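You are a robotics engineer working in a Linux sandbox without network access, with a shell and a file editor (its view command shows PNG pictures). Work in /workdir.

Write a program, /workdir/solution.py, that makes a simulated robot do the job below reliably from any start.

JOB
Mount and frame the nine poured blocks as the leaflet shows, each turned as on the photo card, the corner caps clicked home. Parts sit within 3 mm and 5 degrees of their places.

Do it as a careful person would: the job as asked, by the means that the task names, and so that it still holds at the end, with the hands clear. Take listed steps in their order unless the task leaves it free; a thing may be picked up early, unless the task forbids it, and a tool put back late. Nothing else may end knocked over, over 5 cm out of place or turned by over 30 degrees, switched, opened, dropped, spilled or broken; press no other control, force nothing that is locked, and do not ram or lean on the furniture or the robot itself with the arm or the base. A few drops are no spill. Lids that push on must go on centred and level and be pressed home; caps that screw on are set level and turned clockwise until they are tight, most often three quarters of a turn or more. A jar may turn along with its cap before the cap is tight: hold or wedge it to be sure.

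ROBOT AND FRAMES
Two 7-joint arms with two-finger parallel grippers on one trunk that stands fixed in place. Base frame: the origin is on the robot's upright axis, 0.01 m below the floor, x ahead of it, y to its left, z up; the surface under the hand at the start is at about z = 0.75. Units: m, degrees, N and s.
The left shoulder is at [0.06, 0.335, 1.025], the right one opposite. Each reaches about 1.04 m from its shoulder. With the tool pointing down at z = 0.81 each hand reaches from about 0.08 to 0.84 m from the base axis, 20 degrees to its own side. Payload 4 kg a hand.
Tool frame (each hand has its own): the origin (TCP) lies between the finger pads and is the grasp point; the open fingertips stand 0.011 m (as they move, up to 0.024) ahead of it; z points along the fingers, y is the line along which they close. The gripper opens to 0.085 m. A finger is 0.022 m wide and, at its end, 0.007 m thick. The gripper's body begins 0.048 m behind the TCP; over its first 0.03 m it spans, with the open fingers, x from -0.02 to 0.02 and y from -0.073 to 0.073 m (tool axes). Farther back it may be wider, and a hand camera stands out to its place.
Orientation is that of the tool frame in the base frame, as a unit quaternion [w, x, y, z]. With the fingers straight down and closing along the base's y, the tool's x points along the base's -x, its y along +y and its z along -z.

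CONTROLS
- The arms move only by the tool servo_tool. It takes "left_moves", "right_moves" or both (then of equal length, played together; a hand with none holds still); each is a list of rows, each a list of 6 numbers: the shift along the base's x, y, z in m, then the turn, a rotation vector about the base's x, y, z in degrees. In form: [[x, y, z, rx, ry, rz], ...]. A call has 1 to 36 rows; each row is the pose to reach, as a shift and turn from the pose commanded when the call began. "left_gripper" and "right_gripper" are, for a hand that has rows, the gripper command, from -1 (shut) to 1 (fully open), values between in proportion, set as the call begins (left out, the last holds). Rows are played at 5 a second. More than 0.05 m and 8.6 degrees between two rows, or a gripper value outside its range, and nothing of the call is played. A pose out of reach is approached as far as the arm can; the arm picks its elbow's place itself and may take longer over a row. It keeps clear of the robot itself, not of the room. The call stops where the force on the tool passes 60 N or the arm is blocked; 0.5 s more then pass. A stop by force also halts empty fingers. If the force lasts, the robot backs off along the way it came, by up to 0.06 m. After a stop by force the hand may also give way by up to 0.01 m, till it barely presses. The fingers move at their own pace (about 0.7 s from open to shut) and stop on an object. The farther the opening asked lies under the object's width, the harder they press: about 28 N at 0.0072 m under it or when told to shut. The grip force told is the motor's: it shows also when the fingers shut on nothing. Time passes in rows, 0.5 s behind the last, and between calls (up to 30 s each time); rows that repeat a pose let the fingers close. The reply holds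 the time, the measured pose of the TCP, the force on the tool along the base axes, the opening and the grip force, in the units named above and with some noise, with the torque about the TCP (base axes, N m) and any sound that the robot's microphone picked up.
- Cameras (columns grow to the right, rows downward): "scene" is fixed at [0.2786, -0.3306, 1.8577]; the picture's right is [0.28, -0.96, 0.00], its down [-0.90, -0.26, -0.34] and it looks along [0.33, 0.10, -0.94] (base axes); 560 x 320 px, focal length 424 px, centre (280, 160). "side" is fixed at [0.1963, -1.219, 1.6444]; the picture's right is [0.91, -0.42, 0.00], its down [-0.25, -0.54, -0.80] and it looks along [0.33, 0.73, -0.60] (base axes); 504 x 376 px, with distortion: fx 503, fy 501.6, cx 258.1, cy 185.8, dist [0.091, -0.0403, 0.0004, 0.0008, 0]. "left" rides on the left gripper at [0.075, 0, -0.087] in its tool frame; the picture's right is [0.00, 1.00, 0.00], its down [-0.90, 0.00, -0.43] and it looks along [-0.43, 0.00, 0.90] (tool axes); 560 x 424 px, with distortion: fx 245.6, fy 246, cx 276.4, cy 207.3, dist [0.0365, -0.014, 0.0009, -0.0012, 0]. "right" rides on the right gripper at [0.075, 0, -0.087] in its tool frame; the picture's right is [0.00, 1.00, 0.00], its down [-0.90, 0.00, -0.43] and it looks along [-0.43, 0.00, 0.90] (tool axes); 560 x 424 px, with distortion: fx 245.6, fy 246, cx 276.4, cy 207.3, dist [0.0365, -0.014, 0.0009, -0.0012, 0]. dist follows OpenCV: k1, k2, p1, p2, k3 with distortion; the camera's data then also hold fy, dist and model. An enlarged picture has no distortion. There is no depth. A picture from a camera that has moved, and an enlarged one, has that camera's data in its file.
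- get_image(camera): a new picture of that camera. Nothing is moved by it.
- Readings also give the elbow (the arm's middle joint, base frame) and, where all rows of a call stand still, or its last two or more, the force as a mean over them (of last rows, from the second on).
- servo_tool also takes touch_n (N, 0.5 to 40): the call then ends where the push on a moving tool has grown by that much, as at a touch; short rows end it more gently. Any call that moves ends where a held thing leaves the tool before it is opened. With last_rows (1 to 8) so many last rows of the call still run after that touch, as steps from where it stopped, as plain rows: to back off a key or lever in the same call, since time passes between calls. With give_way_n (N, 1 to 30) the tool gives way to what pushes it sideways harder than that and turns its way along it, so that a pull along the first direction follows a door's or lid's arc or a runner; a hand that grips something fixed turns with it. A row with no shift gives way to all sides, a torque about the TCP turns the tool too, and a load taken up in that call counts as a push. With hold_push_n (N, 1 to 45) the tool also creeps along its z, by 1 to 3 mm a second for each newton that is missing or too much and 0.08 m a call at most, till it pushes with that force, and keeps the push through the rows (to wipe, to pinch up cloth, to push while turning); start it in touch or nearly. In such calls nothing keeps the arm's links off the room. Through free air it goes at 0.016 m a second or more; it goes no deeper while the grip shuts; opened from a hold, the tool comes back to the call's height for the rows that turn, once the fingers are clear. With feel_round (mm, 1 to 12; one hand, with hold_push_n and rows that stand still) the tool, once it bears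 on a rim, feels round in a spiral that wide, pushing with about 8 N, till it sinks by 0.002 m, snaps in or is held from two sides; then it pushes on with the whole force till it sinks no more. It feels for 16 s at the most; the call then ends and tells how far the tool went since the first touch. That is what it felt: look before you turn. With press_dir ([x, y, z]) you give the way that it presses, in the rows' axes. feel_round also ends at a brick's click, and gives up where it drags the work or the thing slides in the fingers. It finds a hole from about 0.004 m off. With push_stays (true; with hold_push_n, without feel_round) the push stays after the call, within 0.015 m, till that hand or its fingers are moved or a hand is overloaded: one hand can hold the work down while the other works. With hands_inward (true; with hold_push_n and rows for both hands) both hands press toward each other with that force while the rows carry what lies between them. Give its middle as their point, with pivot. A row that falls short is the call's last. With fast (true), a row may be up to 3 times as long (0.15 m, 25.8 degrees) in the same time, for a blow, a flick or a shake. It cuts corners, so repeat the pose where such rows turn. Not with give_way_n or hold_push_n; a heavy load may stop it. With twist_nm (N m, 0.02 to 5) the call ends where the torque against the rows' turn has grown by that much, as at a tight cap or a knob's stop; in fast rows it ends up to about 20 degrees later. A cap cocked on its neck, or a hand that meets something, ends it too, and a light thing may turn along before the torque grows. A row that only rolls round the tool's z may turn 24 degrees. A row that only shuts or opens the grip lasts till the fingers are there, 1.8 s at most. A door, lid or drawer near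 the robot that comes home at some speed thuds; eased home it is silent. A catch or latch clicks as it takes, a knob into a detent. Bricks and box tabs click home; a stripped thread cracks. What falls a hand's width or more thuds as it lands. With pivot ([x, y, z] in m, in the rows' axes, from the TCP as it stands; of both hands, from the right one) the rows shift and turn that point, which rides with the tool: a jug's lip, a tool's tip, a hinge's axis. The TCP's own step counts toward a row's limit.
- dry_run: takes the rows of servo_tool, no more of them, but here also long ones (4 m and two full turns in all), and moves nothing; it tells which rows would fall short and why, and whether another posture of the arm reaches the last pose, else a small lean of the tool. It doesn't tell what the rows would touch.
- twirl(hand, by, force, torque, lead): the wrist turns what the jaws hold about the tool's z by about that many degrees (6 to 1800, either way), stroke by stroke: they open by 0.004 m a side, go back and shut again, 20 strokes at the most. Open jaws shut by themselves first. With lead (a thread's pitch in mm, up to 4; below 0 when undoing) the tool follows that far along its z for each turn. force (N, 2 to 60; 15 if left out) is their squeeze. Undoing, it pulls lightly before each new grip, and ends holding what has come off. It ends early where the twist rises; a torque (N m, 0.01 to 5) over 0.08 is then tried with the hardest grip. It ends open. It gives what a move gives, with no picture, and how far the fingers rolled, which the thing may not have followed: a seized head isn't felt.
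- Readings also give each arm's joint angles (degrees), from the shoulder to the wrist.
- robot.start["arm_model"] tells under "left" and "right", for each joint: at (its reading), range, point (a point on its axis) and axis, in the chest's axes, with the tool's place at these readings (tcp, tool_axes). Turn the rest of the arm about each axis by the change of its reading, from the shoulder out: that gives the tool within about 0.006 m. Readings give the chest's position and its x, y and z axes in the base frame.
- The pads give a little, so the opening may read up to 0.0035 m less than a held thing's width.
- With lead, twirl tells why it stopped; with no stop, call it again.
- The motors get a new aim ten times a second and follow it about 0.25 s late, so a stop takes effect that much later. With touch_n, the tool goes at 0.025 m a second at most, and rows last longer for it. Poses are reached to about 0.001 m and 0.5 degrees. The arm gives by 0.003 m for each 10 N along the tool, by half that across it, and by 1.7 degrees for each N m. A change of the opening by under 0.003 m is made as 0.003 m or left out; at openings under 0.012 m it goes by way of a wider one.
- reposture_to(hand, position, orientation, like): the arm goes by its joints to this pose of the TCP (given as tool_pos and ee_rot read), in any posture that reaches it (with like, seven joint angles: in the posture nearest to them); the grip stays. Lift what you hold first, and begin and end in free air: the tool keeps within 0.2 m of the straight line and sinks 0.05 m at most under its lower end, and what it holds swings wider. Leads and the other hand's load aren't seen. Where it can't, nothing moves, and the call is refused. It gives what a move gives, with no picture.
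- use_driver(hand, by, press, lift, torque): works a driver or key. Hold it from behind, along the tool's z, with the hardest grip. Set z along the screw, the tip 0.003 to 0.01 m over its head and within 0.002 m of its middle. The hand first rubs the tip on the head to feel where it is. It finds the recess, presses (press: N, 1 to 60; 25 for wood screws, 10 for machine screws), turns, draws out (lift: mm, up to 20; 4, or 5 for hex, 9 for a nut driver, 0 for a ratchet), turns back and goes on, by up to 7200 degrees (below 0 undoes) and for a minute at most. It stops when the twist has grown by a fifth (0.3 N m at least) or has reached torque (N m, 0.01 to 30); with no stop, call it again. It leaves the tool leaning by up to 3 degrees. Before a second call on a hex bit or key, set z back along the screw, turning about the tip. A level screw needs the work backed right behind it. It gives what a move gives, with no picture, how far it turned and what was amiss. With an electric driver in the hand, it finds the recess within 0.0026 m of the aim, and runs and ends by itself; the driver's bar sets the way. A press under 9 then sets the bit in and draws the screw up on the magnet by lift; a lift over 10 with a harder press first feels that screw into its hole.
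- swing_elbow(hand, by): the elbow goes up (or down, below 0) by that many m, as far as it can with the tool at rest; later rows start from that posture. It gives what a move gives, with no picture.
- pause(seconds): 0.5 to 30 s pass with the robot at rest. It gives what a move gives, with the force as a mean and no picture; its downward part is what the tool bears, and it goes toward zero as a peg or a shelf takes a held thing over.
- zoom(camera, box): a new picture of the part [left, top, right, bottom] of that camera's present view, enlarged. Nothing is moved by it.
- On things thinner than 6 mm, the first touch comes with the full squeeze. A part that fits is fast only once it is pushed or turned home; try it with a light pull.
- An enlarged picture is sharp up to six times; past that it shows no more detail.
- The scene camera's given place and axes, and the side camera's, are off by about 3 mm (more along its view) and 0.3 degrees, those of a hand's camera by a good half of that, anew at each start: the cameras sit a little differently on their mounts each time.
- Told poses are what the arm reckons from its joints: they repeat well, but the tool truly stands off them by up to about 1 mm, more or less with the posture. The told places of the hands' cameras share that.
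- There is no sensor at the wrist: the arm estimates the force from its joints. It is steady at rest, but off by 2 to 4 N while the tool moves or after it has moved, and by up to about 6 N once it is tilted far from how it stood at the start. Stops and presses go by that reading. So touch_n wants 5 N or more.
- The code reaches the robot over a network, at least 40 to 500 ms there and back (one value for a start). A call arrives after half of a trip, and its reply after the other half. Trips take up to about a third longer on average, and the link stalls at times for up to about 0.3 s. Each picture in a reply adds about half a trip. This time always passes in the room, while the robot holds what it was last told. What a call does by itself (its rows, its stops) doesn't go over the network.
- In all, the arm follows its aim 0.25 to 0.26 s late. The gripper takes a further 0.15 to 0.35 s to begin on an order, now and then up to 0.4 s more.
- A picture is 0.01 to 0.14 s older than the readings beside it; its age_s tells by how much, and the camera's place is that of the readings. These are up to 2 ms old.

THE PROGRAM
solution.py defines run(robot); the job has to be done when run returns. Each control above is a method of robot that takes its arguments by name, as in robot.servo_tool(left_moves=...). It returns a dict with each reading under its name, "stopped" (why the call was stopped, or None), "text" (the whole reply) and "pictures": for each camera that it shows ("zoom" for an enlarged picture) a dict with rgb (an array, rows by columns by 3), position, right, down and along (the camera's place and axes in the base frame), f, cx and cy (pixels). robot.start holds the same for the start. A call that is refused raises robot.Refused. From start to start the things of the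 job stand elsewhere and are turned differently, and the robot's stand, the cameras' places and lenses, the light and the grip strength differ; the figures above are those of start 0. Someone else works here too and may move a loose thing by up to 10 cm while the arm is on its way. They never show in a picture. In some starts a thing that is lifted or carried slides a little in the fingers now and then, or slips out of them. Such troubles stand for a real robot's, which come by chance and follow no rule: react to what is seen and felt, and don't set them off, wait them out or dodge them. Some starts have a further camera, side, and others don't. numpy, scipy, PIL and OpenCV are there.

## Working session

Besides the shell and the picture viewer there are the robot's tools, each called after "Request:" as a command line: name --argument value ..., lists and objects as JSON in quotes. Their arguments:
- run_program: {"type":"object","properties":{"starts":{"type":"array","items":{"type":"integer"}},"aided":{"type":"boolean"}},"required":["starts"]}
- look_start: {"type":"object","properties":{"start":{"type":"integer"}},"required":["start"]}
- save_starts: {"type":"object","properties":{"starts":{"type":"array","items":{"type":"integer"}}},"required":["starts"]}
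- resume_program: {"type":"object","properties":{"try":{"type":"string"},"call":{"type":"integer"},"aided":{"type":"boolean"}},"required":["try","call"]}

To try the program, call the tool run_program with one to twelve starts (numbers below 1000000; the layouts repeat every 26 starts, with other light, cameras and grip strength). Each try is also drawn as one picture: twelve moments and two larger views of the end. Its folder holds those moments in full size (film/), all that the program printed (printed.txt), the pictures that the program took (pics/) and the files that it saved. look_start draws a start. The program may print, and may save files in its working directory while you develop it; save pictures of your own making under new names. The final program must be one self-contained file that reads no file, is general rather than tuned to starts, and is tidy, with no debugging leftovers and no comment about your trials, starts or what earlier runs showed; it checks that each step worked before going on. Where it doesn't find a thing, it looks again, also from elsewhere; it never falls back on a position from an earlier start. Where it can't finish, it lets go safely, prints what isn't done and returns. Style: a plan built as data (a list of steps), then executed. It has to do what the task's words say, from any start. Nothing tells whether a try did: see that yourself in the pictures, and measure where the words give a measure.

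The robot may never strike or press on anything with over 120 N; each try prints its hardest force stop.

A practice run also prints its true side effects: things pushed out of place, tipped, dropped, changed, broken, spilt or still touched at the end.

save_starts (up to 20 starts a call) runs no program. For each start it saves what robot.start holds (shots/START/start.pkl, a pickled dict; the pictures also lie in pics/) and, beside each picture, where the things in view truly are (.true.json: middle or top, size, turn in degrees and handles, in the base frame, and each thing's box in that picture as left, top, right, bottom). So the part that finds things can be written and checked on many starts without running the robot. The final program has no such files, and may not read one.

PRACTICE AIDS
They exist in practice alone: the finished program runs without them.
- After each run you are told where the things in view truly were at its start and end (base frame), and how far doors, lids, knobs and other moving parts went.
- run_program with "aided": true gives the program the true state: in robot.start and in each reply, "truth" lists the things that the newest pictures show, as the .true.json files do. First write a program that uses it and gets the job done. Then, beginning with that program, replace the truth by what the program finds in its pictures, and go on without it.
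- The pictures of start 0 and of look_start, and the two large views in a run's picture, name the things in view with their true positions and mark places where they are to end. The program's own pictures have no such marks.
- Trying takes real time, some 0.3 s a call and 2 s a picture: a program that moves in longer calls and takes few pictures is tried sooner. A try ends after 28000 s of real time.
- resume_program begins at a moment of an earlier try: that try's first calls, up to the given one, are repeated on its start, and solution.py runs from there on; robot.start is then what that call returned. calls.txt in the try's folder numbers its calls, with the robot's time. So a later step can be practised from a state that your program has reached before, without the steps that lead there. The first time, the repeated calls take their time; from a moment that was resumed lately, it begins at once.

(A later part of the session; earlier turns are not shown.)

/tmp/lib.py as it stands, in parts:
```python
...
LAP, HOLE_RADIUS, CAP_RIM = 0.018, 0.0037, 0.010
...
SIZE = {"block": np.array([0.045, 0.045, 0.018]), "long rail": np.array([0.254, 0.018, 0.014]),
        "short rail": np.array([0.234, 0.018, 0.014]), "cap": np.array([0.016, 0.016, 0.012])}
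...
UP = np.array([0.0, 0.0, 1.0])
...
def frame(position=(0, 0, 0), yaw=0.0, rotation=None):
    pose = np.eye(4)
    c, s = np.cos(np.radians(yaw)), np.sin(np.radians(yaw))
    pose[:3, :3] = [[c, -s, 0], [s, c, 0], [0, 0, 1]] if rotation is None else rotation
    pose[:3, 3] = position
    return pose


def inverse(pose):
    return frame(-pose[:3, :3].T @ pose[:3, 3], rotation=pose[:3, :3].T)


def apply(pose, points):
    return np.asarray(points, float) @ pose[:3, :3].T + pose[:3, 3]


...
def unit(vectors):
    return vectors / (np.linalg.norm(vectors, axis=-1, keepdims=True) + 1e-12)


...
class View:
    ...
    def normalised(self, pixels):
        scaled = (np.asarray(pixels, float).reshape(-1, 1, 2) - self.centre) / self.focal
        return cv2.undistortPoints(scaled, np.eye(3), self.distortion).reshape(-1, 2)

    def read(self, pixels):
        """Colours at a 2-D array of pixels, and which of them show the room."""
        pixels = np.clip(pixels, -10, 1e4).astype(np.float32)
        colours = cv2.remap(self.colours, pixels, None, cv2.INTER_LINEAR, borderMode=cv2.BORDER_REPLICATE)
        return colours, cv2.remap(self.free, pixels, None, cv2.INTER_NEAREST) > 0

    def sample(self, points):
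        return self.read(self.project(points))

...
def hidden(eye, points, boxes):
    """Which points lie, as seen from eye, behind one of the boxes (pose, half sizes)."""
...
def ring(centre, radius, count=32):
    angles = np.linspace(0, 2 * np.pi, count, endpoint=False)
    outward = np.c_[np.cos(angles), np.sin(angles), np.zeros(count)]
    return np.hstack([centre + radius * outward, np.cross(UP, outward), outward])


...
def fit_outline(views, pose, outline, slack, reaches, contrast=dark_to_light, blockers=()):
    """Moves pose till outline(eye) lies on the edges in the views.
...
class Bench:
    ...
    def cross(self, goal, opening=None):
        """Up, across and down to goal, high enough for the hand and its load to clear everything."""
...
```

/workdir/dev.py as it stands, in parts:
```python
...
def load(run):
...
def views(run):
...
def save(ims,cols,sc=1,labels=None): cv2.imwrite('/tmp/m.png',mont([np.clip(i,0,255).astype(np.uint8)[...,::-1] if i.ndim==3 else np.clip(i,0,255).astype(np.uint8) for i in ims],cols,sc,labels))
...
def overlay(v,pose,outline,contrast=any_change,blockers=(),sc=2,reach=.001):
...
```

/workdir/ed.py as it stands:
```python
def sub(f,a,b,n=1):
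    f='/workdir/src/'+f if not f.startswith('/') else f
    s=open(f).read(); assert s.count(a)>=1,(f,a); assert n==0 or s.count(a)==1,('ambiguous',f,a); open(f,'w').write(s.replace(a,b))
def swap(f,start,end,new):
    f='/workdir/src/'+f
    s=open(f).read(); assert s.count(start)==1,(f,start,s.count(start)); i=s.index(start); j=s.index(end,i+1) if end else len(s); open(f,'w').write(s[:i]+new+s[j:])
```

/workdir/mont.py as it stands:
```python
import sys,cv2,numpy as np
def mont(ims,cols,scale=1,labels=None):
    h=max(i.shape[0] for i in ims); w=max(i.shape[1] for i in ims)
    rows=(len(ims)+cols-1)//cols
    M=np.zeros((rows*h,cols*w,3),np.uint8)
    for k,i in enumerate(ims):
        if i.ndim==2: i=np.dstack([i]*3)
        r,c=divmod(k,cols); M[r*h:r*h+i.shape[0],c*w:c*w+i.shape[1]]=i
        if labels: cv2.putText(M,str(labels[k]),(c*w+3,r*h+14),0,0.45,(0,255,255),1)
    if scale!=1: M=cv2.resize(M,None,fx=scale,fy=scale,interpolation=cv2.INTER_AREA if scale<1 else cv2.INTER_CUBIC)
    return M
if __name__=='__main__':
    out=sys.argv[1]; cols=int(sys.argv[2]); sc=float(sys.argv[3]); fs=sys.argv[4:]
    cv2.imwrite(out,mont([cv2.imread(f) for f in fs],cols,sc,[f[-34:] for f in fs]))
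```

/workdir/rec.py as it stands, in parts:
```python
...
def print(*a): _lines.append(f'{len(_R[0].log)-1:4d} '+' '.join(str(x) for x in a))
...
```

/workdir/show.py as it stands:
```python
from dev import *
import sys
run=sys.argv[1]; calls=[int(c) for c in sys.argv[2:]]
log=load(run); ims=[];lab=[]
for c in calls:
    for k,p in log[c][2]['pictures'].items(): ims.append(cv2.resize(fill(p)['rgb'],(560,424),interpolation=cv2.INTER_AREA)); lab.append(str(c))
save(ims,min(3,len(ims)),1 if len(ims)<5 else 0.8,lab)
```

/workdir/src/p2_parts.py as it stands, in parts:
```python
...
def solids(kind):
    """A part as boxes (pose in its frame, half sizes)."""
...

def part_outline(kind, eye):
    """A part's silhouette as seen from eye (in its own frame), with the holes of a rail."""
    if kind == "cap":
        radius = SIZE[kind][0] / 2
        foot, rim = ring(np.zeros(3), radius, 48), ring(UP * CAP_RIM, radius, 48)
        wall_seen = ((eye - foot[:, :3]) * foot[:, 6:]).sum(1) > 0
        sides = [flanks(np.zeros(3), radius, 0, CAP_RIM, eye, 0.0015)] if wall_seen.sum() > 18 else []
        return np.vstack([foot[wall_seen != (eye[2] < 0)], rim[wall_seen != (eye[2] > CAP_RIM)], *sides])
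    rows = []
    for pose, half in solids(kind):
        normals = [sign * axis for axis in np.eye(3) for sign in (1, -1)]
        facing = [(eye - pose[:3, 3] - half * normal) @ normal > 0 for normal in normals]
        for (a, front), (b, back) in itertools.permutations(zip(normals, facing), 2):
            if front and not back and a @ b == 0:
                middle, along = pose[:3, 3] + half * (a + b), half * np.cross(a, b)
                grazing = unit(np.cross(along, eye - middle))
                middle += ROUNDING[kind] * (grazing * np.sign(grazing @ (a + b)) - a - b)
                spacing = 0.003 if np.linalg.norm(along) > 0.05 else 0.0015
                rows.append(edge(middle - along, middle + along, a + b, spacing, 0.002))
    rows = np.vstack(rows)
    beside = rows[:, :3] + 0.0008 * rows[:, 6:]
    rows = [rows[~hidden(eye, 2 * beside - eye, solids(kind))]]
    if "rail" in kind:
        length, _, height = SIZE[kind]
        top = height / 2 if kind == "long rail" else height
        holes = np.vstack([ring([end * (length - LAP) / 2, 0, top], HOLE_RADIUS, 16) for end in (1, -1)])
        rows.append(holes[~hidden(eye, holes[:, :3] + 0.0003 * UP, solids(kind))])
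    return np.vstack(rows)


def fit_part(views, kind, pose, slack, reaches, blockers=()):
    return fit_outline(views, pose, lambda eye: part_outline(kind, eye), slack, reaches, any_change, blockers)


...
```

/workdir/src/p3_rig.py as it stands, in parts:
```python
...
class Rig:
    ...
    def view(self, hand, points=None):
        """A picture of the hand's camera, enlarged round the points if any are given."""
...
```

Request:
run_program --starts '[39,36,37]' --aided true

```text
start 39: the program ran to its end; ended at 1538 s after 682 calls; force stops 0; side effects: none; picture: runs/015_start39/film.png
truly, at the start (base frame, m): backing board middle [0.722, -0.05, 0.757], turned -87.0 degrees; purple poured block middle [0.697, -0.331, 0.748], turned -40.0 degrees; pink poured block middle [0.626, -0.526, 0.748], turned -127.0 degrees; red poured block middle [0.853, -0.436, 0.748], turned -15.0 degrees; blue poured block middle [0.829, -0.292, 0.748], turned 21.0 degrees; white poured block middle [0.532, -0.384, 0.748], turned -158.0 degrees; orange poured block middle [0.645, -0.249, 0.748], turned -101.0 degrees; teal poured block middle [0.497, -0.274, 0.748], turned 65.0 degrees; green poured block middle [0.676, -0.41, 0.748], turned 122.0 degrees; yellow poured block middle [0.717, -0.5, 0.748], turned -121.0 degrees; long frame rail middle [0.737, 0.114, 0.746], turned -1.0 degrees; short frame rail middle [0.732, 0.183, 0.746], turned -3.0 degrees; long frame rail middle [0.73, 0.227, 0.746], turned -2.0 degrees; short frame rail middle [0.923, 0.295, 0.746], turned -111.0 degrees; corner cap middle [0.782, 0.286, 0.745], turned 48.0 degrees; corner cap middle [0.741, 0.339, 0.745], turned -83.0 degrees
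truly, at the end (base frame, m): backing board middle [0.651, -0.052, 0.757], turned -87.0 degrees; purple poured block middle [0.698, 0.013, 0.759], turned -87.0 degrees; pink poured block middle [0.701, -0.05, 0.759], turned -87.0 degrees; red poured block middle [0.704, -0.112, 0.759], turned -87.0 degrees; blue poured block middle [0.636, 0.009, 0.759], turned -87.0 degrees; white poured block middle [0.639, -0.052, 0.759], turned -87.0 degrees; orange poured block middle [0.642, -0.113, 0.759], turned -87.0 degrees; teal poured block middle [0.574, 0.007, 0.759], turned -87.0 degrees; green poured block middle [0.577, -0.055, 0.759], turned -88.0 degrees; yellow poured block middle [0.58, -0.117, 0.759], turned -88.0 degrees; long frame rail middle [0.634, 0.056, 0.761], turned 3.0 degrees; short frame rail middle [0.757, -0.047, 0.761], turned 93.0 degrees; long frame rail middle [0.643, -0.16, 0.761], turned 3.0 degrees; short frame rail middle [0.521, -0.058, 0.761], turned -88.0 degrees; corner cap middle [0.762, -0.155, 0.775], turned -45.0 degrees; corner cap middle [0.516, 0.05, 0.775], turned -103.0 degrees
 115 bring the board within reach: the board stays out of reach
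 257 bottom middle block: it slipped out of the fingers
 268 bottom middle block: it slipped out of the fingers
 491 top right cap: it slipped out of the fingers
 540 top right cap: it doesn't go in
 580 top right cap: it isn't on its pin
 624 bottom left cap: it slipped out of the fingers
 682 The picture is mounted and framed.

start 36: the program ran to its end; ended at 1122 s after 528 calls; force stops 0; side effects: none; picture: runs/015_start36/film.png
truly, at the start (base frame, m): backing board middle [0.67, -0.119, 0.75], turned -85.0 degrees; purple poured block middle [0.818, -0.325, 0.741], turned -139.0 degrees; pink poured block middle [0.788, -0.48, 0.741], turned -72.0 degrees; red poured block middle [0.672, -0.304, 0.741], turned -77.0 degrees; blue poured block middle [0.757, -0.405, 0.741], turned -108.0 degrees; white poured block middle [0.623, -0.391, 0.741], turned 154.0 degrees; orange poured block middle [0.68, -0.516, 0.741], turned -169.0 degrees; teal poured block middle [0.79, -0.569, 0.741], turned 164.0 degrees; green poured block middle [0.485, -0.233, 0.741], turned -119.0 degrees; yellow poured block middle [0.535, -0.514, 0.741], turned 143.0 degrees; long frame rail middle [0.715, 0.04, 0.739], turned 0.0 degrees; short frame rail middle [0.708, 0.083, 0.739], turned 2.0 degrees; long frame rail middle [0.678, 0.12, 0.739], turned 4.0 degrees; short frame rail middle [0.692, 0.294, 0.739], turned -156.0 degrees; corner cap middle [0.805, 0.164, 0.738], turned -120.0 degrees; corner cap middle [0.408, 0.055, 0.738], turned -131.0 degrees
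truly, at the end (base frame, m): backing board middle [0.643, -0.121, 0.75], turned -86.0 degrees; purple poured block middle [0.69, -0.055, 0.752], turned -86.0 degrees; pink poured block middle [0.694, -0.117, 0.752], turned -86.0 degrees; red poured block middle [0.699, -0.179, 0.752], turned -85.0 degrees; blue poured block middle [0.627, -0.061, 0.752], turned -86.0 degrees; white poured block middle [0.633, -0.122, 0.752], turned -86.0 degrees; orange poured block middle [0.637, -0.183, 0.752], turned -86.0 degrees; teal poured block middle [0.566, -0.065, 0.752], turned -86.0 degrees; green poured block middle [0.571, -0.127, 0.752], turned -86.0 degrees; yellow poured block middle [0.575, -0.188, 0.752], turned -86.0 degrees; long frame rail middle [0.624, -0.014, 0.754], turned 4.0 degrees; short frame rail middle [0.75, -0.112, 0.754], turned 94.0 degrees; long frame rail middle [0.64, -0.23, 0.754], turned 4.0 degrees; short frame rail middle [0.514, -0.131, 0.754], turned 94.0 degrees; corner cap middle [0.506, -0.023, 0.768], turned -176.0 degrees; corner cap middle [0.758, -0.221, 0.768], turned -173.0 degrees
 494 bottom right cap: it isn't where it was
 500 bottom right cap: the fingers met something
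 509 bottom right cap: the fingers didn't close on it
 515 bottom right cap: it can't be taken
 517 bottom right cap: it can't be taken
 519 bottom right cap: it can't be taken
 521 bottom right cap: it can't be taken
 523 bottom right cap: it can't be taken
 525 bottom right cap: it can't be taken
 527 bottom right cap: it can't be taken
 528 Not done: bottom right cap

start 37: the program ran to its end; ended at 1257 s after 524 calls; force stops 0; side effects: none; picture: runs/015_start37/film.png
truly, at the start (base frame, m): backing board middle [0.667, 0.082, 0.767], turned -82.0 degrees; purple poured block middle [0.636, -0.095, 0.758], turned -7.0 degrees; pink poured block middle [0.855, -0.269, 0.758], turned -64.0 degrees; red poured block middle [0.471, -0.128, 0.758], turned -116.0 degrees; blue poured block middle [0.82, -0.16, 0.758], turned 123.0 degrees; white poured block middle [0.773, -0.284, 0.758], turned 102.0 degrees; orange poured block middle [0.728, -0.097, 0.758], turned 14.0 degrees; teal poured block middle [0.637, -0.311, 0.758], turned 12.0 degrees; green poured block middle [0.667, -0.167, 0.758], turned 123.0 degrees; yellow poured block middle [0.563, -0.14, 0.758], turned 112.0 degrees; long frame rail middle [0.613, 0.236, 0.756], turned 14.0 degrees; short frame rail middle [0.646, 0.307, 0.756], turned 15.0 degrees; long frame rail middle [0.677, 0.363, 0.756], turned 13.0 degrees; short frame rail middle [0.811, 0.511, 0.756], turned -81.0 degrees; corner cap middle [0.469, 0.488, 0.755], turned -28.0 degrees; corner cap middle [0.53, 0.5, 0.755], turned -173.0 degrees
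truly, at the end (base frame, m): backing board middle [0.704, 0.093, 0.767], turned -79.0 degrees; purple poured block middle [0.742, 0.163, 0.769], turned -79.0 degrees; pink poured block middle [0.754, 0.103, 0.769], turned -79.0 degrees; red poured block middle [0.766, 0.042, 0.769], turned -79.0 degrees; blue poured block middle [0.681, 0.15, 0.769], turned -79.0 degrees; white poured block middle [0.694, 0.091, 0.769], turned -79.0 degrees; orange poured block middle [0.705, 0.03, 0.769], turned -79.0 degrees; teal poured block middle [0.62, 0.139, 0.769], turned -79.0 degrees; green poured block middle [0.632, 0.078, 0.769], turned -78.0 degrees; yellow poured block middle [0.645, 0.017, 0.769], turned -79.0 degrees; long frame rail middle [0.672, 0.196, 0.771], turned 11.0 degrees; short frame rail middle [0.809, 0.113, 0.771], turned -79.0 degrees; long frame rail middle [0.715, -0.016, 0.771], turned 11.0 degrees; short frame rail middle [0.577, 0.067, 0.771], turned 101.0 degrees; corner cap middle [0.469, 0.488, 0.755], turned -28.0 degrees; corner cap middle [0.83, 0.008, 0.786], turned 79.0 degrees
  37 calibrate the left camera: the board isn't as high as it looks
 460 top right cap: the board isn't where it was
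 467 top right cap: the board isn't where it was
 474 top right cap: the board isn't where it was
 481 top right cap: the board isn't where it was
 488 top right cap: the board isn't where it was
 495 top right cap: the board isn't where it was
 502 top right cap: the board isn't where it was
 509 top right cap: the board isn't where it was
 516 top right cap: the board isn't where it was
 523 top right cap: the board isn't where it was
 524 Not done: top right cap; bottom left cap; bottom right cap
```

```bash
cd /workdir; cat > lg.sh <<'E'
#!/bin/bash
awk -v a=$2 -v b=$3 '$1>=a && $1<=b' runs/$1/log.txt | grep -v -E "  measure|  exact|${4:-XXXX}" | cut -c1-150 | head -${5:-90}
E
chmod +x lg.sh; ./lg.sh 015_start39 78 116; ./lg.sh 015_start39 465 610 'align'
```

```text
  80    board 0.9 451 [-0.2  0.6  0.1  0.2  0.   4.2]
  87    board 0.29 154 [ 0.9 -0.1 -0.1  0.1 -0.  -1.7]
  94    board 0.9 450 [ 0.1 -0.1  0.   0.1  0.1  0.3]
 101    board 0.32 170 [-0.1  0.2  0.1  0.1  0.   2.3]
 108    board 0.9 452 [ 0.3  0.1 -0.   0.   0.1 -0.3]
 115    board 0.9 483 [-0.6 -0.7  0.2  0.1  0.1  1. ]
 115 bring the board within reach: the board stays out of reach
 115 bring the board within reach 339.7
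 115 top left block 339.7
 115   route 0.3 right [ 0.696 -0.334  0.768 49.459  9.981 -0.051] 0.061 seat
 467    held 1.0 29 [-0.3 -0.2  0.1 -0.6 -0.4 -0. ]
 468    down 0.0 1.5 [ 0.1  0.3 -0.8]
 473    board 0.97 100 [-0.3 -0.   0.  -0.  -0.  -2.7]
 475    cap top 1.9 [-15.  15.   0.]
 476       press [-0.  -0.2  1.8] [ 0.6 -0.5  2.4]
 477       press [ 0.2 -0.3  1.8] [-0.6  0.1  5.7]
 478       press [ 0.1 -0.2  1.7] [-0.6  0.   8.9]
 479       press [-0.  -0.2  1.6] [-0.4 -0.2 11.7]
 480       press [ 0.1 -0.2  1.5] [-2.   0.4 15.1]
 481    !! {'heard': 'snap'}
 481       press [-0.3 -0.2  0.5] [-1.5  1.2 16.9]
 482 top right cap 1115.1
 482   route 2.1 left [  0.697   0.28    0.768 -59.998  30.      0.   ] 0.032 seat
 484    confirm 1.0 48 [ 0.4  0.4 -0.1  1.3  0.5  0. ]
 487    grip 0.0159 26.8 [ 0.2 -0.1 -0.3 -0.   2.2 -4.2]
 490    !! {'stopped': 'stopped in row 5 (left hand): the held thing left the tool; the commanded pose is now the measured one'}
 491 top right cap: it slipped out of the fingers
 491 top right cap 1140.4
 494   route 0.4 right [ 0.519 -0.203  0.767 68.983  9.985 -0.004] 0.032 seat
 497    confirm 1.0 60 [ 0.7  0.1  0.5  1.1 -0.3 -0. ]
 500    grip 0.0156 27.3 [ 0.2 -0.6  0.3  0.3  1.   4.4]
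 504    board 0.92 117 [ 1.2  0.8  0.5 -0.  -0.1 -7.1]
 505    held 1.0 28 [-0.1 -0.1  0.2  1.3 -0.3 -0. ]
 508    held 0.96 27 [-0.1  0.1  0.2  1.2 -0.4  0. ]
 509    down 0.0 7.6 [ 0.  -1.1  1. ]
 511    down 0.0016 7.4 [-1.6 -1.3 10.2]
 512    held 0.96 27 [ 0.1  0.3  0.2  1.1 -0.3 -0. ]
 513    down 0.0 6.8 [-1.3 -1.4  3. ]
 517    board 0.93 118 [-0.1  0.2  0.5 -0.  -0.1  1. ]
 518    held 1.0 28 [-0.5 -1.2 -0.2 -1.1  0.3  0. ]
 521    held 0.96 27 [ 0.1  0.2 -0.2 -1.2  0.3 -0. ]
 522    down 0.0 6.6 [-1.1 -1.6  1.9]
 524    down 0.0016 6.4 [-1.3 -1.3 11.2]
 525    held 1.0 28 [-0.2 -0.3 -0.2 -1.2  0.3 -0. ]
 526    down 0.0 6.3 [-0.1 -1.6  2.2]
 530    board 0.95 119 [ 0.3  0.1  0.4 -0.  -0.  -0.9]
 531    held 1.0 30 [-0.2 -0.1 -0.2 -1.4  0.2  0. ]
 534    held 1.0 30 [ 0.2  0.  -0.2 -0.9  0.1 -0. ]
 535    down 0.0 5.8 [-0.5 -1.5  1.4]
 537    down 0.0016 5.9 [ 0.1 -1.3 10.1]
 538    held 1.0 28 [ 0.2 -0.1 -0.2 -1.1  0.3  0. ]
 539    down 0.0 5.3 [-0.1 -0.8  2.1]
 540 top right cap: it doesn't go in
 542    held 1.0 28 [ 0.2  0.2 -0.2 -1.3  0.3  0. ]
 546 top right cap 1255.0
 546   route 0.2 right [ 0.748 -0.225  0.767 14.783 10.     0.   ] 0.032 seat
 548    confirm 1.0 60 [-0.  -0.6  0.5  1.   0.3 -0.1]
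 551    grip 0.0156 27.4 [-0.1  0.4  0.6  0.2  3.9 -2.2]
 555    board 0.98 119 [ 0.5 -0.7  0.6 -0.1 -0.1  2.2]
 556    held 1.0 28 [-0.1 -0.   0.2  1.3  0.3 -0. ]
 559    held 1.0 28 [-0.1  0.   0.2  1.3  0.3 -0. ]
 560    down 0.0 7.5 [-0.7 -0.3  1.7]
 562    down 0.0016 7.3 [-0.8 -1.  10. ]
 563    held 1.0 28 [ 0.1  0.4  0.2  1.2  0.3 -0. ]
 564    down 0.0 5.8 [-0.9 -1.1  1.7]
 568    board 0.98 118 [ 0.1 -0.2  0.6 -0.1 -0.  -0.6]
 569    held 1.0 30 [  0.7  -2.8  -3.4 -18.5  -1.7  -0. ]
 572    held 1.0 30 [-0.4 -0.3  0.1  0.6 -0.  -0. ]
 573    down 0.0 2.7 [ 0.3 -1.2  1.3]
 578    board 0.93 108 [-0.4 -3.9 -0.1 -0.  -0.   1.4]
 580    cap top -4.2 [15. 10.  0.]
 580 top right cap: it isn't on its pin
 580 top right cap 1321.2
 583   route 0.4 right [ 0.794 -0.153  0.767 13.329 15.     0.005] 0.032 seat
 585    confirm 0.97 58 [ 0.2  1.1  0.2 -0.  -0.2  0.3]
 588    grip 0.0159 27.9 [ 0.1 -0.2  0.3 -0.   1.6  1.5]
 592    board 0.98 113 [ 0.2  3.7  0.4 -0.  -0.1  0.2]
 593    held 1.0 29 [-0.2 -0.1  0.1  0.1 -0.9 -0. ]
 596    held 1.0 28 [ 0.2  0.1  0.1  0.1 -1.1  0. ]
 597    down 0.0 5.4 [-0.2 -0.9  0.9]
 599    down 0.0016 1.4 [-2.1 -0.4  4.8]
 604    board 0.94 102 [-0.3 -1.8 -0.  -0.   0.   1.4]
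 606    cap top 2.2 [15. 10.  0.]
 607       press [0.4 0.3 2.2] [ 0.1 -1.7  4.7]
 608       press [0.4 0.2 2.1] [-2.4 -1.6  8.2]
 609       press [0.4 0.3 2. ] [-2.8 -2.2 11.5]
 610       press [0.3 0.2 2. ] [-3.1 -1.8 14.7]
```

```bash
cd /workdir && python3 show.py runs/015_start39 80 86 497 505 585 593; python3 - <<'E'
from dev import *
log=load('runs/015_start39')
for c in (487,491,497,548,578,585,626): print(c,[(t['centre'],t['tilt']) for t in log[c][2]['truth'] if 'cap' in t['name']])
for c in list(range(80,86))+list(range(95,100))+list(range(109,114)):
    n,a,o=log[c]
    if n=='servo_tool':
        h='right' if 'right_moves' in a else 'left'; print(c,o[h+'_tool_pos'],o[h+'_wrist_force'],np.round(a[h+'_moves'][-1][:3],4),[(t['centre']) for t in o['truth'] if 'board' in t['name']],(o['stopped'] or '')[:20])
E
```

```text
487 [([0.701, 0.275, 0.745], 0), ([0.676, 0.35, 0.745], 0)]
491 [([0.52, -0.2, 0.745], 180), ([0.676, 0.35, 0.745], 0)]
497 [([0.52, -0.2, 0.745], 180), ([0.676, 0.35, 0.745], 0)]
548 [([0.75, -0.224, 0.745], 180), ([0.676, 0.35, 0.745], 0)]
578 [([0.797, -0.151, 0.745], 0), ([0.676, 0.35, 0.745], 0)]
585 [([0.797, -0.151, 0.745], 0), ([0.676, 0.35, 0.745], 0)]
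626 [([0.762, -0.155, 0.775], 0), ([0.584, 0.204, 0.745], 0)]
81 [0.6414, -0.0533, 0.7964] [0.7, 0.1, -0.9] [-0.     0.    -0.025] [[0.722, -0.05, 0.757]] 
82 [0.6408, -0.0533, 0.7762] [0.4, 0.6, -0.9] [ 0.    0.   -0.02] [[0.722, -0.05, 0.757]] 
83 [0.5537, -0.0564, 0.7766] [0.2, 0.0, -2.0] [-0.087 -0.004  0.   ] [[0.71, -0.05, 0.757]] 
84 [0.5548, -0.0571, 0.7766] [0.2, 0.5, -1.8] [ 0.001  0.    -0.   ] [[0.71, -0.05, 0.757]] 
85 [0.5548, -0.0568, 0.8369] [0.4, 1.5, -2.5] [0.   0.   0.06] [[0.71, -0.05, 0.757]] 
95 [0.6285, -0.0533, 0.7959] [0.9, 1.7, -0.4] [ 0.    -0.    -0.025] [[0.71, -0.05, 0.757]] 
96 [0.6283, -0.0534, 0.7768] [1.0, -1.2, -1.0] [ 0.    0.   -0.02] [[0.71, -0.05, 0.757]] 
97 [0.557, -0.0564, 0.7789] [3.3, 0.5, 0.6] [-0.072 -0.003  0.   ] [[0.692, -0.05, 0.757]] 
98 [0.558, -0.0561, 0.7785] [0.6, -0.4, -2.7] [0.002 0.    0.002] [[0.692, -0.05, 0.757]] 
99 [0.5586, -0.0562, 0.839] [0.4, 0.7, -3.0] [0.   0.   0.06] [[0.692, -0.05, 0.757]] 
109 [0.6123, -0.0538, 0.7954] [0.5, -0.2, -0.2] [ 0.     0.    -0.025] [[0.692, -0.05, 0.757]] 
110 [0.6126, -0.054, 0.7756] [0.6, 0.5, -0.3] [ 0.    0.   -0.02] [[0.692, -0.05, 0.757]] 
111 [0.5644, -0.0552, 0.7776] [5.2, 1.2, 0.2] [-0.052 -0.002  0.   ] [[0.65, -0.052, 0.757]] 
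112 [0.5658, -0.0554, 0.777] [0.1, 1.5, -1.0] [0.005 0.001 0.002] [[0.65, -0.052, 0.757]] 
113 [0.5654, -0.0554, 0.8375] [-0.4, 0.2, -2.1] [0.   0.   0.06] [[0.65, -0.052, 0.757]] 
```

View /tmp/m.png

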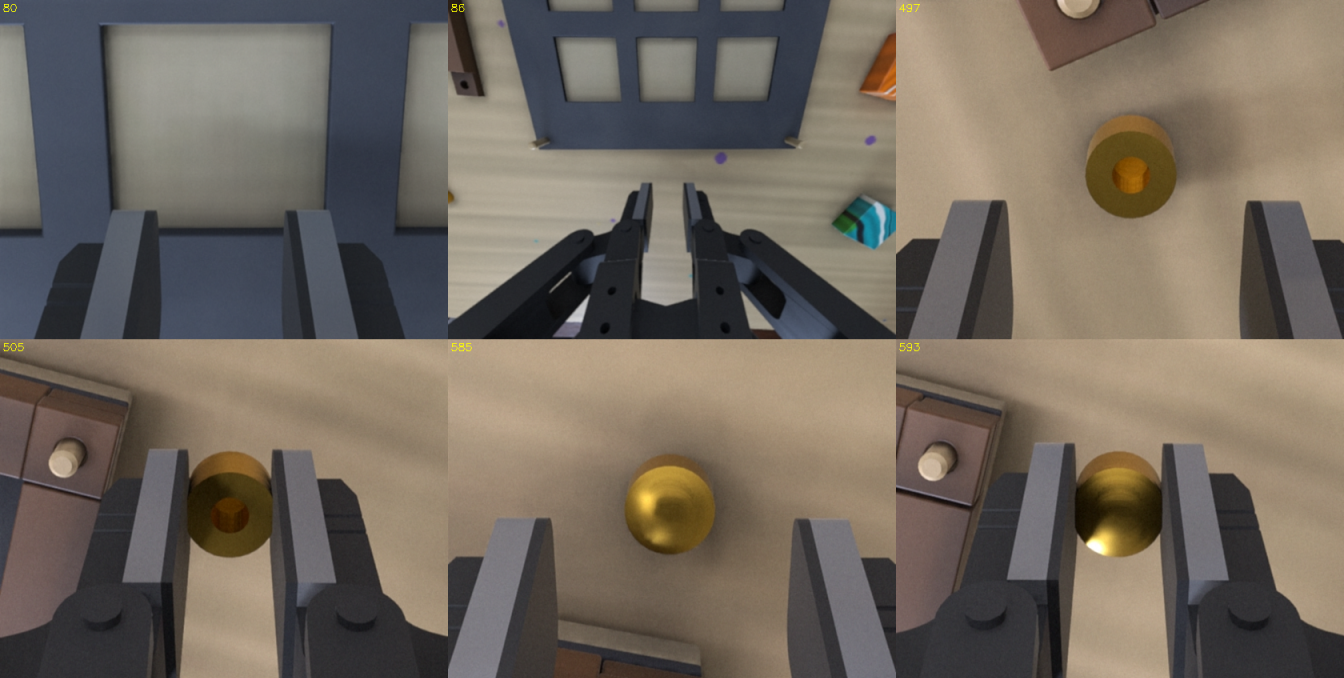

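```bash
cd /workdir && python3 - <<'E'
from dev import *
log=load('runs/015_start39')
for c in (488,489,490):
    n,a,o=log[c]; h='left'; print(c,o[h+'_tool_pos'],len(a[h+'_moves']),np.round(np.array(a[h+'_moves'])[::4,:3]+log[c-1][2][h+'_tool_pos'],3).tolist())
E
grep -B1 -A12 ' drag ' runs/015_start39/log.txt | grep -v measure | cut -c1-120 | head -24;  grep -A6 ' drag ' runs/015_start37/log.txt | cut -c1-120; ./lg.sh 015_start36 488 516; ./lg.sh 015_start37 440 468; python3 show.py runs/015_start36 494 496 498 502; cp /tmp/m.png /tmp/m1.png;  python3 show.py runs/015_start37 455 456
```

```text
488 [0.697, 0.2802, 0.8087] 3 [[0.697, 0.28, 0.781]]
489 [0.4837, -0.2236, 0.8082] 36 [[0.697, 0.28, 0.809], [0.629, 0.222, 0.809], [0.673, 0.145, 0.809], [0.682, 0.089, 0.809], [0.676, 0.02, 0.809], [0.653, -0.046, 0.809], [0.621, -0.096, 0.809], [0.575, -0.153, 0.809], [0.518, -0.201, 0.809]]
490 [0.5806, -0.2094, 0.8133] 16 [[0.502, -0.215, 0.809], [0.597, -0.208, 0.813], [0.692, -0.202, 0.817], [0.715, -0.2, 0.818]]
 384   route inf right [  0.931   0.317   0.769  69.193 -20.018   0.093] 0.034 seat
 384    drag [-0.135  0.     0.   ] ['cap']
 386    confirm 0.95 57 [ 0.4  0.6  0.2 -0.1 -0.4 -0.4]
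 389    grip 0.0156 27.2 [ 0.2 -0.3  0.3  4.2 -1.3 -3.8]
 392    held 1.0 28 [-0.2  0.   0.1 -0.  -0.4 -0. ]
 399    confirm 0.95 115 [ 0.3 -0.4 -0.1 -0.4  1.   3.6]
 403    dragged [ 1.4  0.5 -2.8]
 406   route inf right [  0.86    0.276   0.768 -74.325 -19.997  -0.013] 0.034 seat
 406    drag [-0.08693332 -0.02329371  0.        ] ['cap']
 408    confirm 0.93 56 [ 0.3  0.2  0.1  0.2 -0.2  0.2]
 411    grip 0.0156 27.6 [-0.1  0.4  0.   2.5 -0.6 -0.1]
 414    held 1.0 28 [ 0.2 -0.2  0.1  0.1 -0.1 -0. ]
 421    confirm 0.9 152 [-0.3 -0.1  0.1 -0.2 -1.  -1. ]
 425    dragged [ 1.6 -0.1  0.5]
 428   route 0.9 left [   0.765    0.258    0.767 -103.973   -4.996   -0.095] 0.034 seat
 431    confirm 0.96 147 [ 0.1 -0.1  0.  -0.  -4.5  1.1]
 434    grip 0.018 27.2 [ 0.  -0.1 -0.3 -0.6  0.8 -7. ]
 438    board 0.92 169 [ 0.  -0.5  0.6 -0.   0.   0.3]
 438    exact 1.0 90 [-0.   0.   0.1 -0.   0.   0.1]
 372    drag [-0.06495191 -0.0375      0.        ] []
 375    confirm 0.98 163 [-0.2  0.3 -0.2  0.  -0.   0.7]
 379    dragged [ 2.5 -2.5  3.5]
 382   route 0.6 left [  0.739   0.497   0.777 112.377  -5.002   0.086] 0.034 seat
 385    confirm 0.92 146 [-0.4  0.1  0.3 -0.1 -1.   0.3]
 388    grip 0.0182 23.8 [ 0.   0.  -0.1  2.7 -0.  -3.4]
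 393    board 0.93 128 [ 0.7 -0.4  0.1 -0.   0.  -5.5]
 488       press [-0.   0.1  1.4] [-2.4  1.1 14. ]
 489       press [0.1 0.1 1.3] [-3.7  2.1 19.3]
 490       press [-0.   0.2  1.2] [-4.1  3.  23.9]
 491    !! {'heard': 'snap'}
 491       press [-0.4  0.3  0.3] [-3.9  3.  26.3]
 492 bottom right cap 1030.0
 492   route 0.3 left [ 0.571  0.507  0.76  52.218 10.007  0.001] 0.032 seat
 494    confirm 0.32 19 [-7.5 -5.6  0.   0.   0.  -4.3]
 494 bottom right cap: it isn't where it was
 494 bottom right cap 1036.1
 496   route 0.4 left [ 0.603  0.504  0.781 87.85   7.779 -9.175] 0.032 seat
 498    confirm 1.0 48 [  -1.3   -7.4  -24.4 -270.8    4.8  -45.5]
 500 bottom right cap: the fingers met something
 502 bottom right cap 1056.1
 504   route 0.8 left [  0.599   0.543   0.787 -30.791  15.138  10.071] 0.032 seat
 506    confirm 1.0 48 [  2.8  -1.1   3.2  94.8 340.1   0.5]
 509 bottom right cap: the fingers didn't close on it
 511 bottom right cap 1079.7
 513   route inf right [  0.61    0.59    0.761  -0.054 -20.008   0.012] 0.0 seat
 515   route inf right [  0.612   0.588   0.761   1.883 -19.996   0.006] 0.0 seat
 515 bottom right cap: it can't be taken
 515 bottom right cap 1088.4
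 515   route inf right [  0.612   0.588   0.761   1.883 -19.996   0.006] 0.0 seat
 441    grip 0.0158 24.0 [ 0.  -0.1 -0.1  2.3 -2.5  1.2]
 446    board 0.68 100 [ 0.8 -0.3  0.   0.   0.   1.8]
 447    held 0.97 28 [ 0.2  0.1  0.   0.2  0.3 -0. ]
 449       align [ 0.24 -0.23] 0.25 None
 450    held 1.0 28 [-0.2 -0.3  0.   0.6  0.2 -0. ]
 451    down 0.0 1.9 [ 0.8 -3.   1.4]
 456    board 0.0 0 [0. 0. 0. 0. 0. 0.]
 460 top right cap: the board isn't where it was
 460 top right cap 1111.5
 463    board 0.0 0 [0. 0. 0. 0. 0. 0.]
 467 top right cap: the board isn't where it was
 467 top right cap 1126.9
```

View /tmp/m1.png

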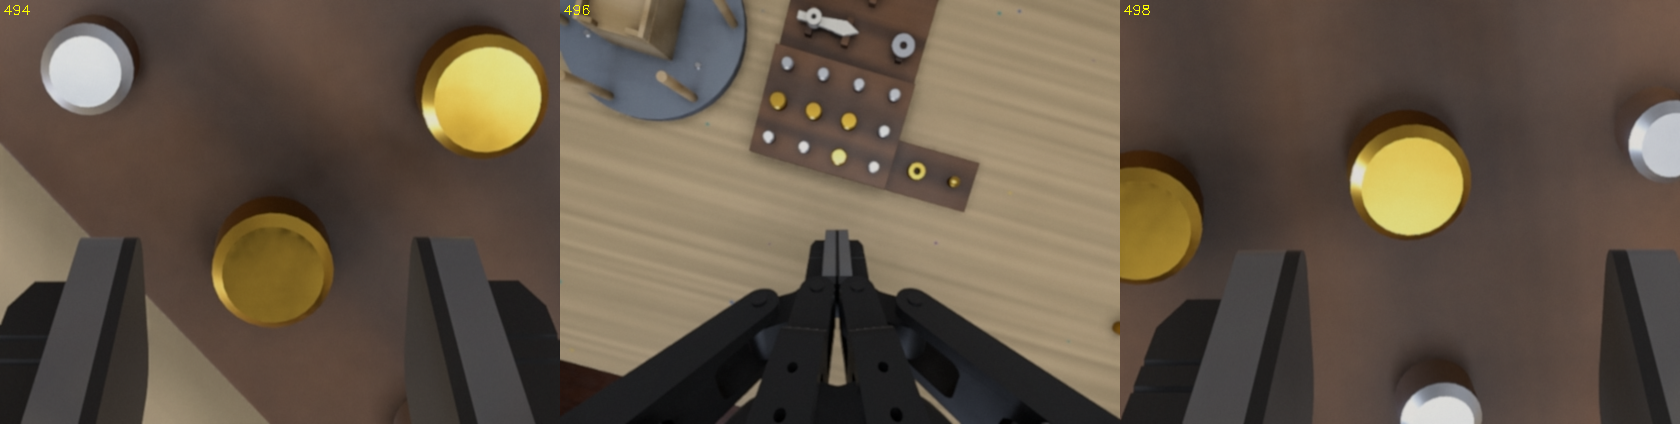

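View /tmp/m.png

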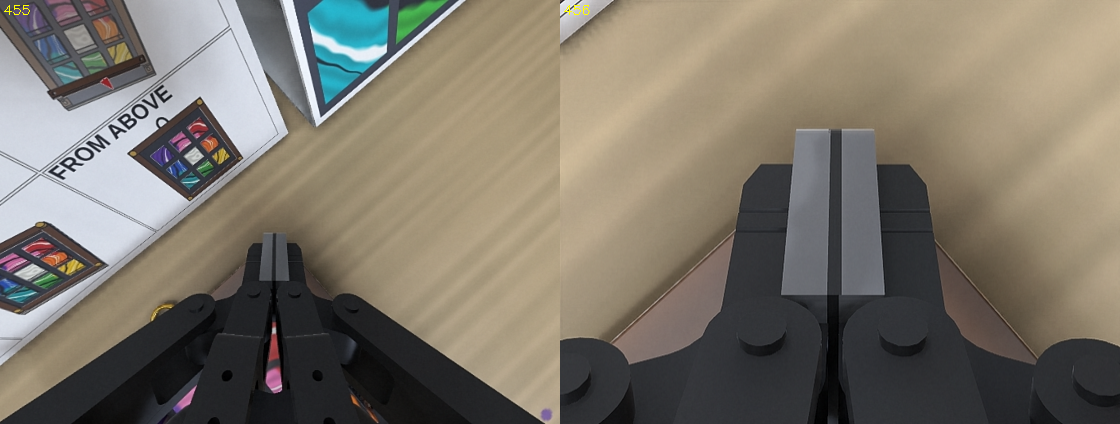

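```bash
cd /workdir && python3 - <<'E'
from ed import *
f='p2_parts.py'
swap(f,'def part_outline(kind, eye):','    rows = []\n    for pose, half in solids','''def attitude(kind, turned):
    """A part's own frame when it lies overturned by so many quarter turns: a rail rolls, a cap tips toward +x."""
    rotation = Rotation.from_euler("y" if kind == "cap" else "x", 90 * turned, degrees=True).as_matrix()
    return frame(UP * abs(rotation @ SIZE[kind]) / 2, rotation=rotation) @ frame(-UP * SIZE[kind] / 2)


def cap_outline(eye):
    radius, height = SIZE["cap"][0] / 2, SIZE["cap"][2]
    rings = [(radius, 0.0)] + [(radius * k, height - (height - CAP_RIM) * k * k) for k in (1, 0.7, 0.35)]
    surface = np.vstack([ring(UP * z, r, 48)[:, :3] for r, z in rings])
    sight = unit(UP * height / 2 - eye)
    flat = (surface - eye) @ np.linalg.svd(sight[None])[2][1:].T / ((surface - eye) @ sight)[:, None]
    hull = surface[cv2.convexHull(np.float32(flat * 1e4), returnPoints=False).ravel()]
    sides = np.roll(hull, -1, axis=0) - hull
    ways = np.r_[0, np.cumsum(np.linalg.norm(np.cross(sides, sight), axis=1))]
    place = np.interp(np.linspace(0, ways[-1], 56, endpoint=False), ways, np.arange(len(ways)))
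    side = place.astype(int)
    points = hull[side] + (place - side)[:, None] * sides[side]
    return np.hstack([points, unit(sides[side]), unit(points - UP * height / 2)])


def part_outline(kind, eye, turned=0):
    """A part's silhouette as seen from eye (in its own frame), with the holes of a rail."""
    if turned:
        pose = attitude(kind, turned)
        rows = part_outline(kind, apply(inverse(pose), eye))
        return (rows.reshape(-1, 3) @ pose[:3, :3].T).reshape(-1, 9) + np.r_[pose[:3, 3], np.zeros(6)]
    if kind == "cap":
        return cap_outline(eye)
''')
sub(f,'''        top = height / 2 if kind == "long rail" else height
        holes = np.vstack([ring([end * (length - LAP) / 2, 0, top], HOLE_RADIUS, 16) for end in (1, -1)])
        rows.append(holes[~hidden(eye, holes[:, :3] + 0.0003 * UP, solids(kind))])
''','''        middle = height * (0.25 if kind == "long rail" else 0.75)
        face = np.sign(eye[2] - middle)
        holes = np.vstack([ring([end * (length - LAP) / 2, 0, middle + face * height / 4], HOLE_RADIUS, 16) for end in (1, -1)])
        steep = face * unit(eye - holes[:, :3])[:, 2] > 0.3
        rows.append(holes[steep & ~hidden(eye, holes[:, :3] + 0.0003 * face * UP, solids(kind))])
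''')
sub(f,'''reaches, blockers=()):
    return fit_outline(views, pose, lambda eye: part_outline(kind, eye), slack, reaches, any_change, blockers)
''','''reaches, blockers=(), turned=0):
    return fit_outline(views, pose, lambda eye: part_outline(kind, eye, turned), slack, reaches, any_change, blockers)


def shows_hole(view, pose):
    """Whether the top of a cap is an even face round a hole rather than its shining dome."""
    tops = np.array([ring(UP * SIZE["cap"], radius, 48)[:, :3] for radius in np.linspace(0.001, 0.0064, 10)])
    logs = np.log(view.sample(apply(pose, tops))[0] + 8)
    face = np.median(logs[-4:], axis=(0, 1))
    hole, unevenness = (np.percentile(np.linalg.norm(rings - face, axis=-1), level) for rings, level in ((logs[:3], 50), (logs[-4:], 80)))
    print("      hole", round(hole, 3), round(unevenness, 3))  #D
    return hole > 2.5 * unevenness
''')
E
cat > t4.py <<'E'
from dev import *
ims=[]
for run in sys.argv[1:]:
    L=open(run+'/log.txt').read().split('\n'); step='';calls=[]
    for l in L:
        if len(l)>5 and l[5]!=' ': step=l
        if 'confirm' in l and 'cap' in step: calls.append(int(l[:4]))
    for v in views(run):
        if v.call in calls:
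            z=[t for t in load(run)[0][2]['truth'] if 'board' in t['name']][0]['foot_top_z'][0]
            d=v.pose[:3,:3]@np.r_[v.normalised([[280,212]])[0],1]; p=v.eye+d*(z+.006-v.eye[2])/d[2]
            F=[fit_part([v],'cap',frame(p-UP*.006),[.004,.004,.0005,.2,.2,1],(.004,.002,.001),turned=t) for t in (0,2)]
            print(run[-2:],v.call,[round(f.share,2) for f in F],end=''); shows_hole(v,F[1].pose)
            ims.append(overlay(v,F[0].pose,lambda e:part_outline('cap',e),sc=1)[110:310,180:380])
save(ims,7)
E
python3 t4.py runs/015_start3[679] runs/013_start9
```

```text
36 403 [np.float64(0.86), np.float64(0.89)]      hole 0.579 0.597
36 433 [np.float64(0.98), np.float64(0.93)]      hole 0.271 0.861
36 466 [np.float64(0.75), np.float64(0.91)]      hole 0.56 0.546
36 494 [np.float64(0.34), np.float64(0.34)]      hole 0.037 0.234
36 498 [np.float64(0.7), np.float64(0.62)]      hole 0.043 0.153
36 506 [np.float64(0.25), np.float64(0.27)]      hole 0.451 0.446
37 409 [np.float64(0.93), np.float64(0.93)]      hole 0.284 0.652
37 438 [np.float64(0.73), np.float64(0.71)]      hole 0.27 0.632
39 456 [np.float64(0.95), np.float64(0.95)]      hole 0.438 0.605
39 484 [np.float64(1.0), np.float64(1.0)]      hole 0.286 0.536
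39 497 [np.float64(0.93), np.float64(0.95)]      hole 0.876 0.113
39 548 [np.float64(0.96), np.float64(0.93)]      hole 1.276 0.193
39 585 [np.float64(0.93), np.float64(0.93)]      hole 0.717 0.604
39 618 [np.float64(0.98), np.float64(0.96)]      hole 0.169 0.946
39 629 [np.float64(0.98), np.float64(0.39)]      hole 0.424 0.735
39 654 [np.float64(0.93), np.float64(0.91)]      hole 0.227 0.883
t9 281 [np.float64(0.86), np.float64(0.89)]      hole 0.585 0.526
t9 328 [np.float64(0.75), np.float64(0.7)]      hole 0.702 0.412
```

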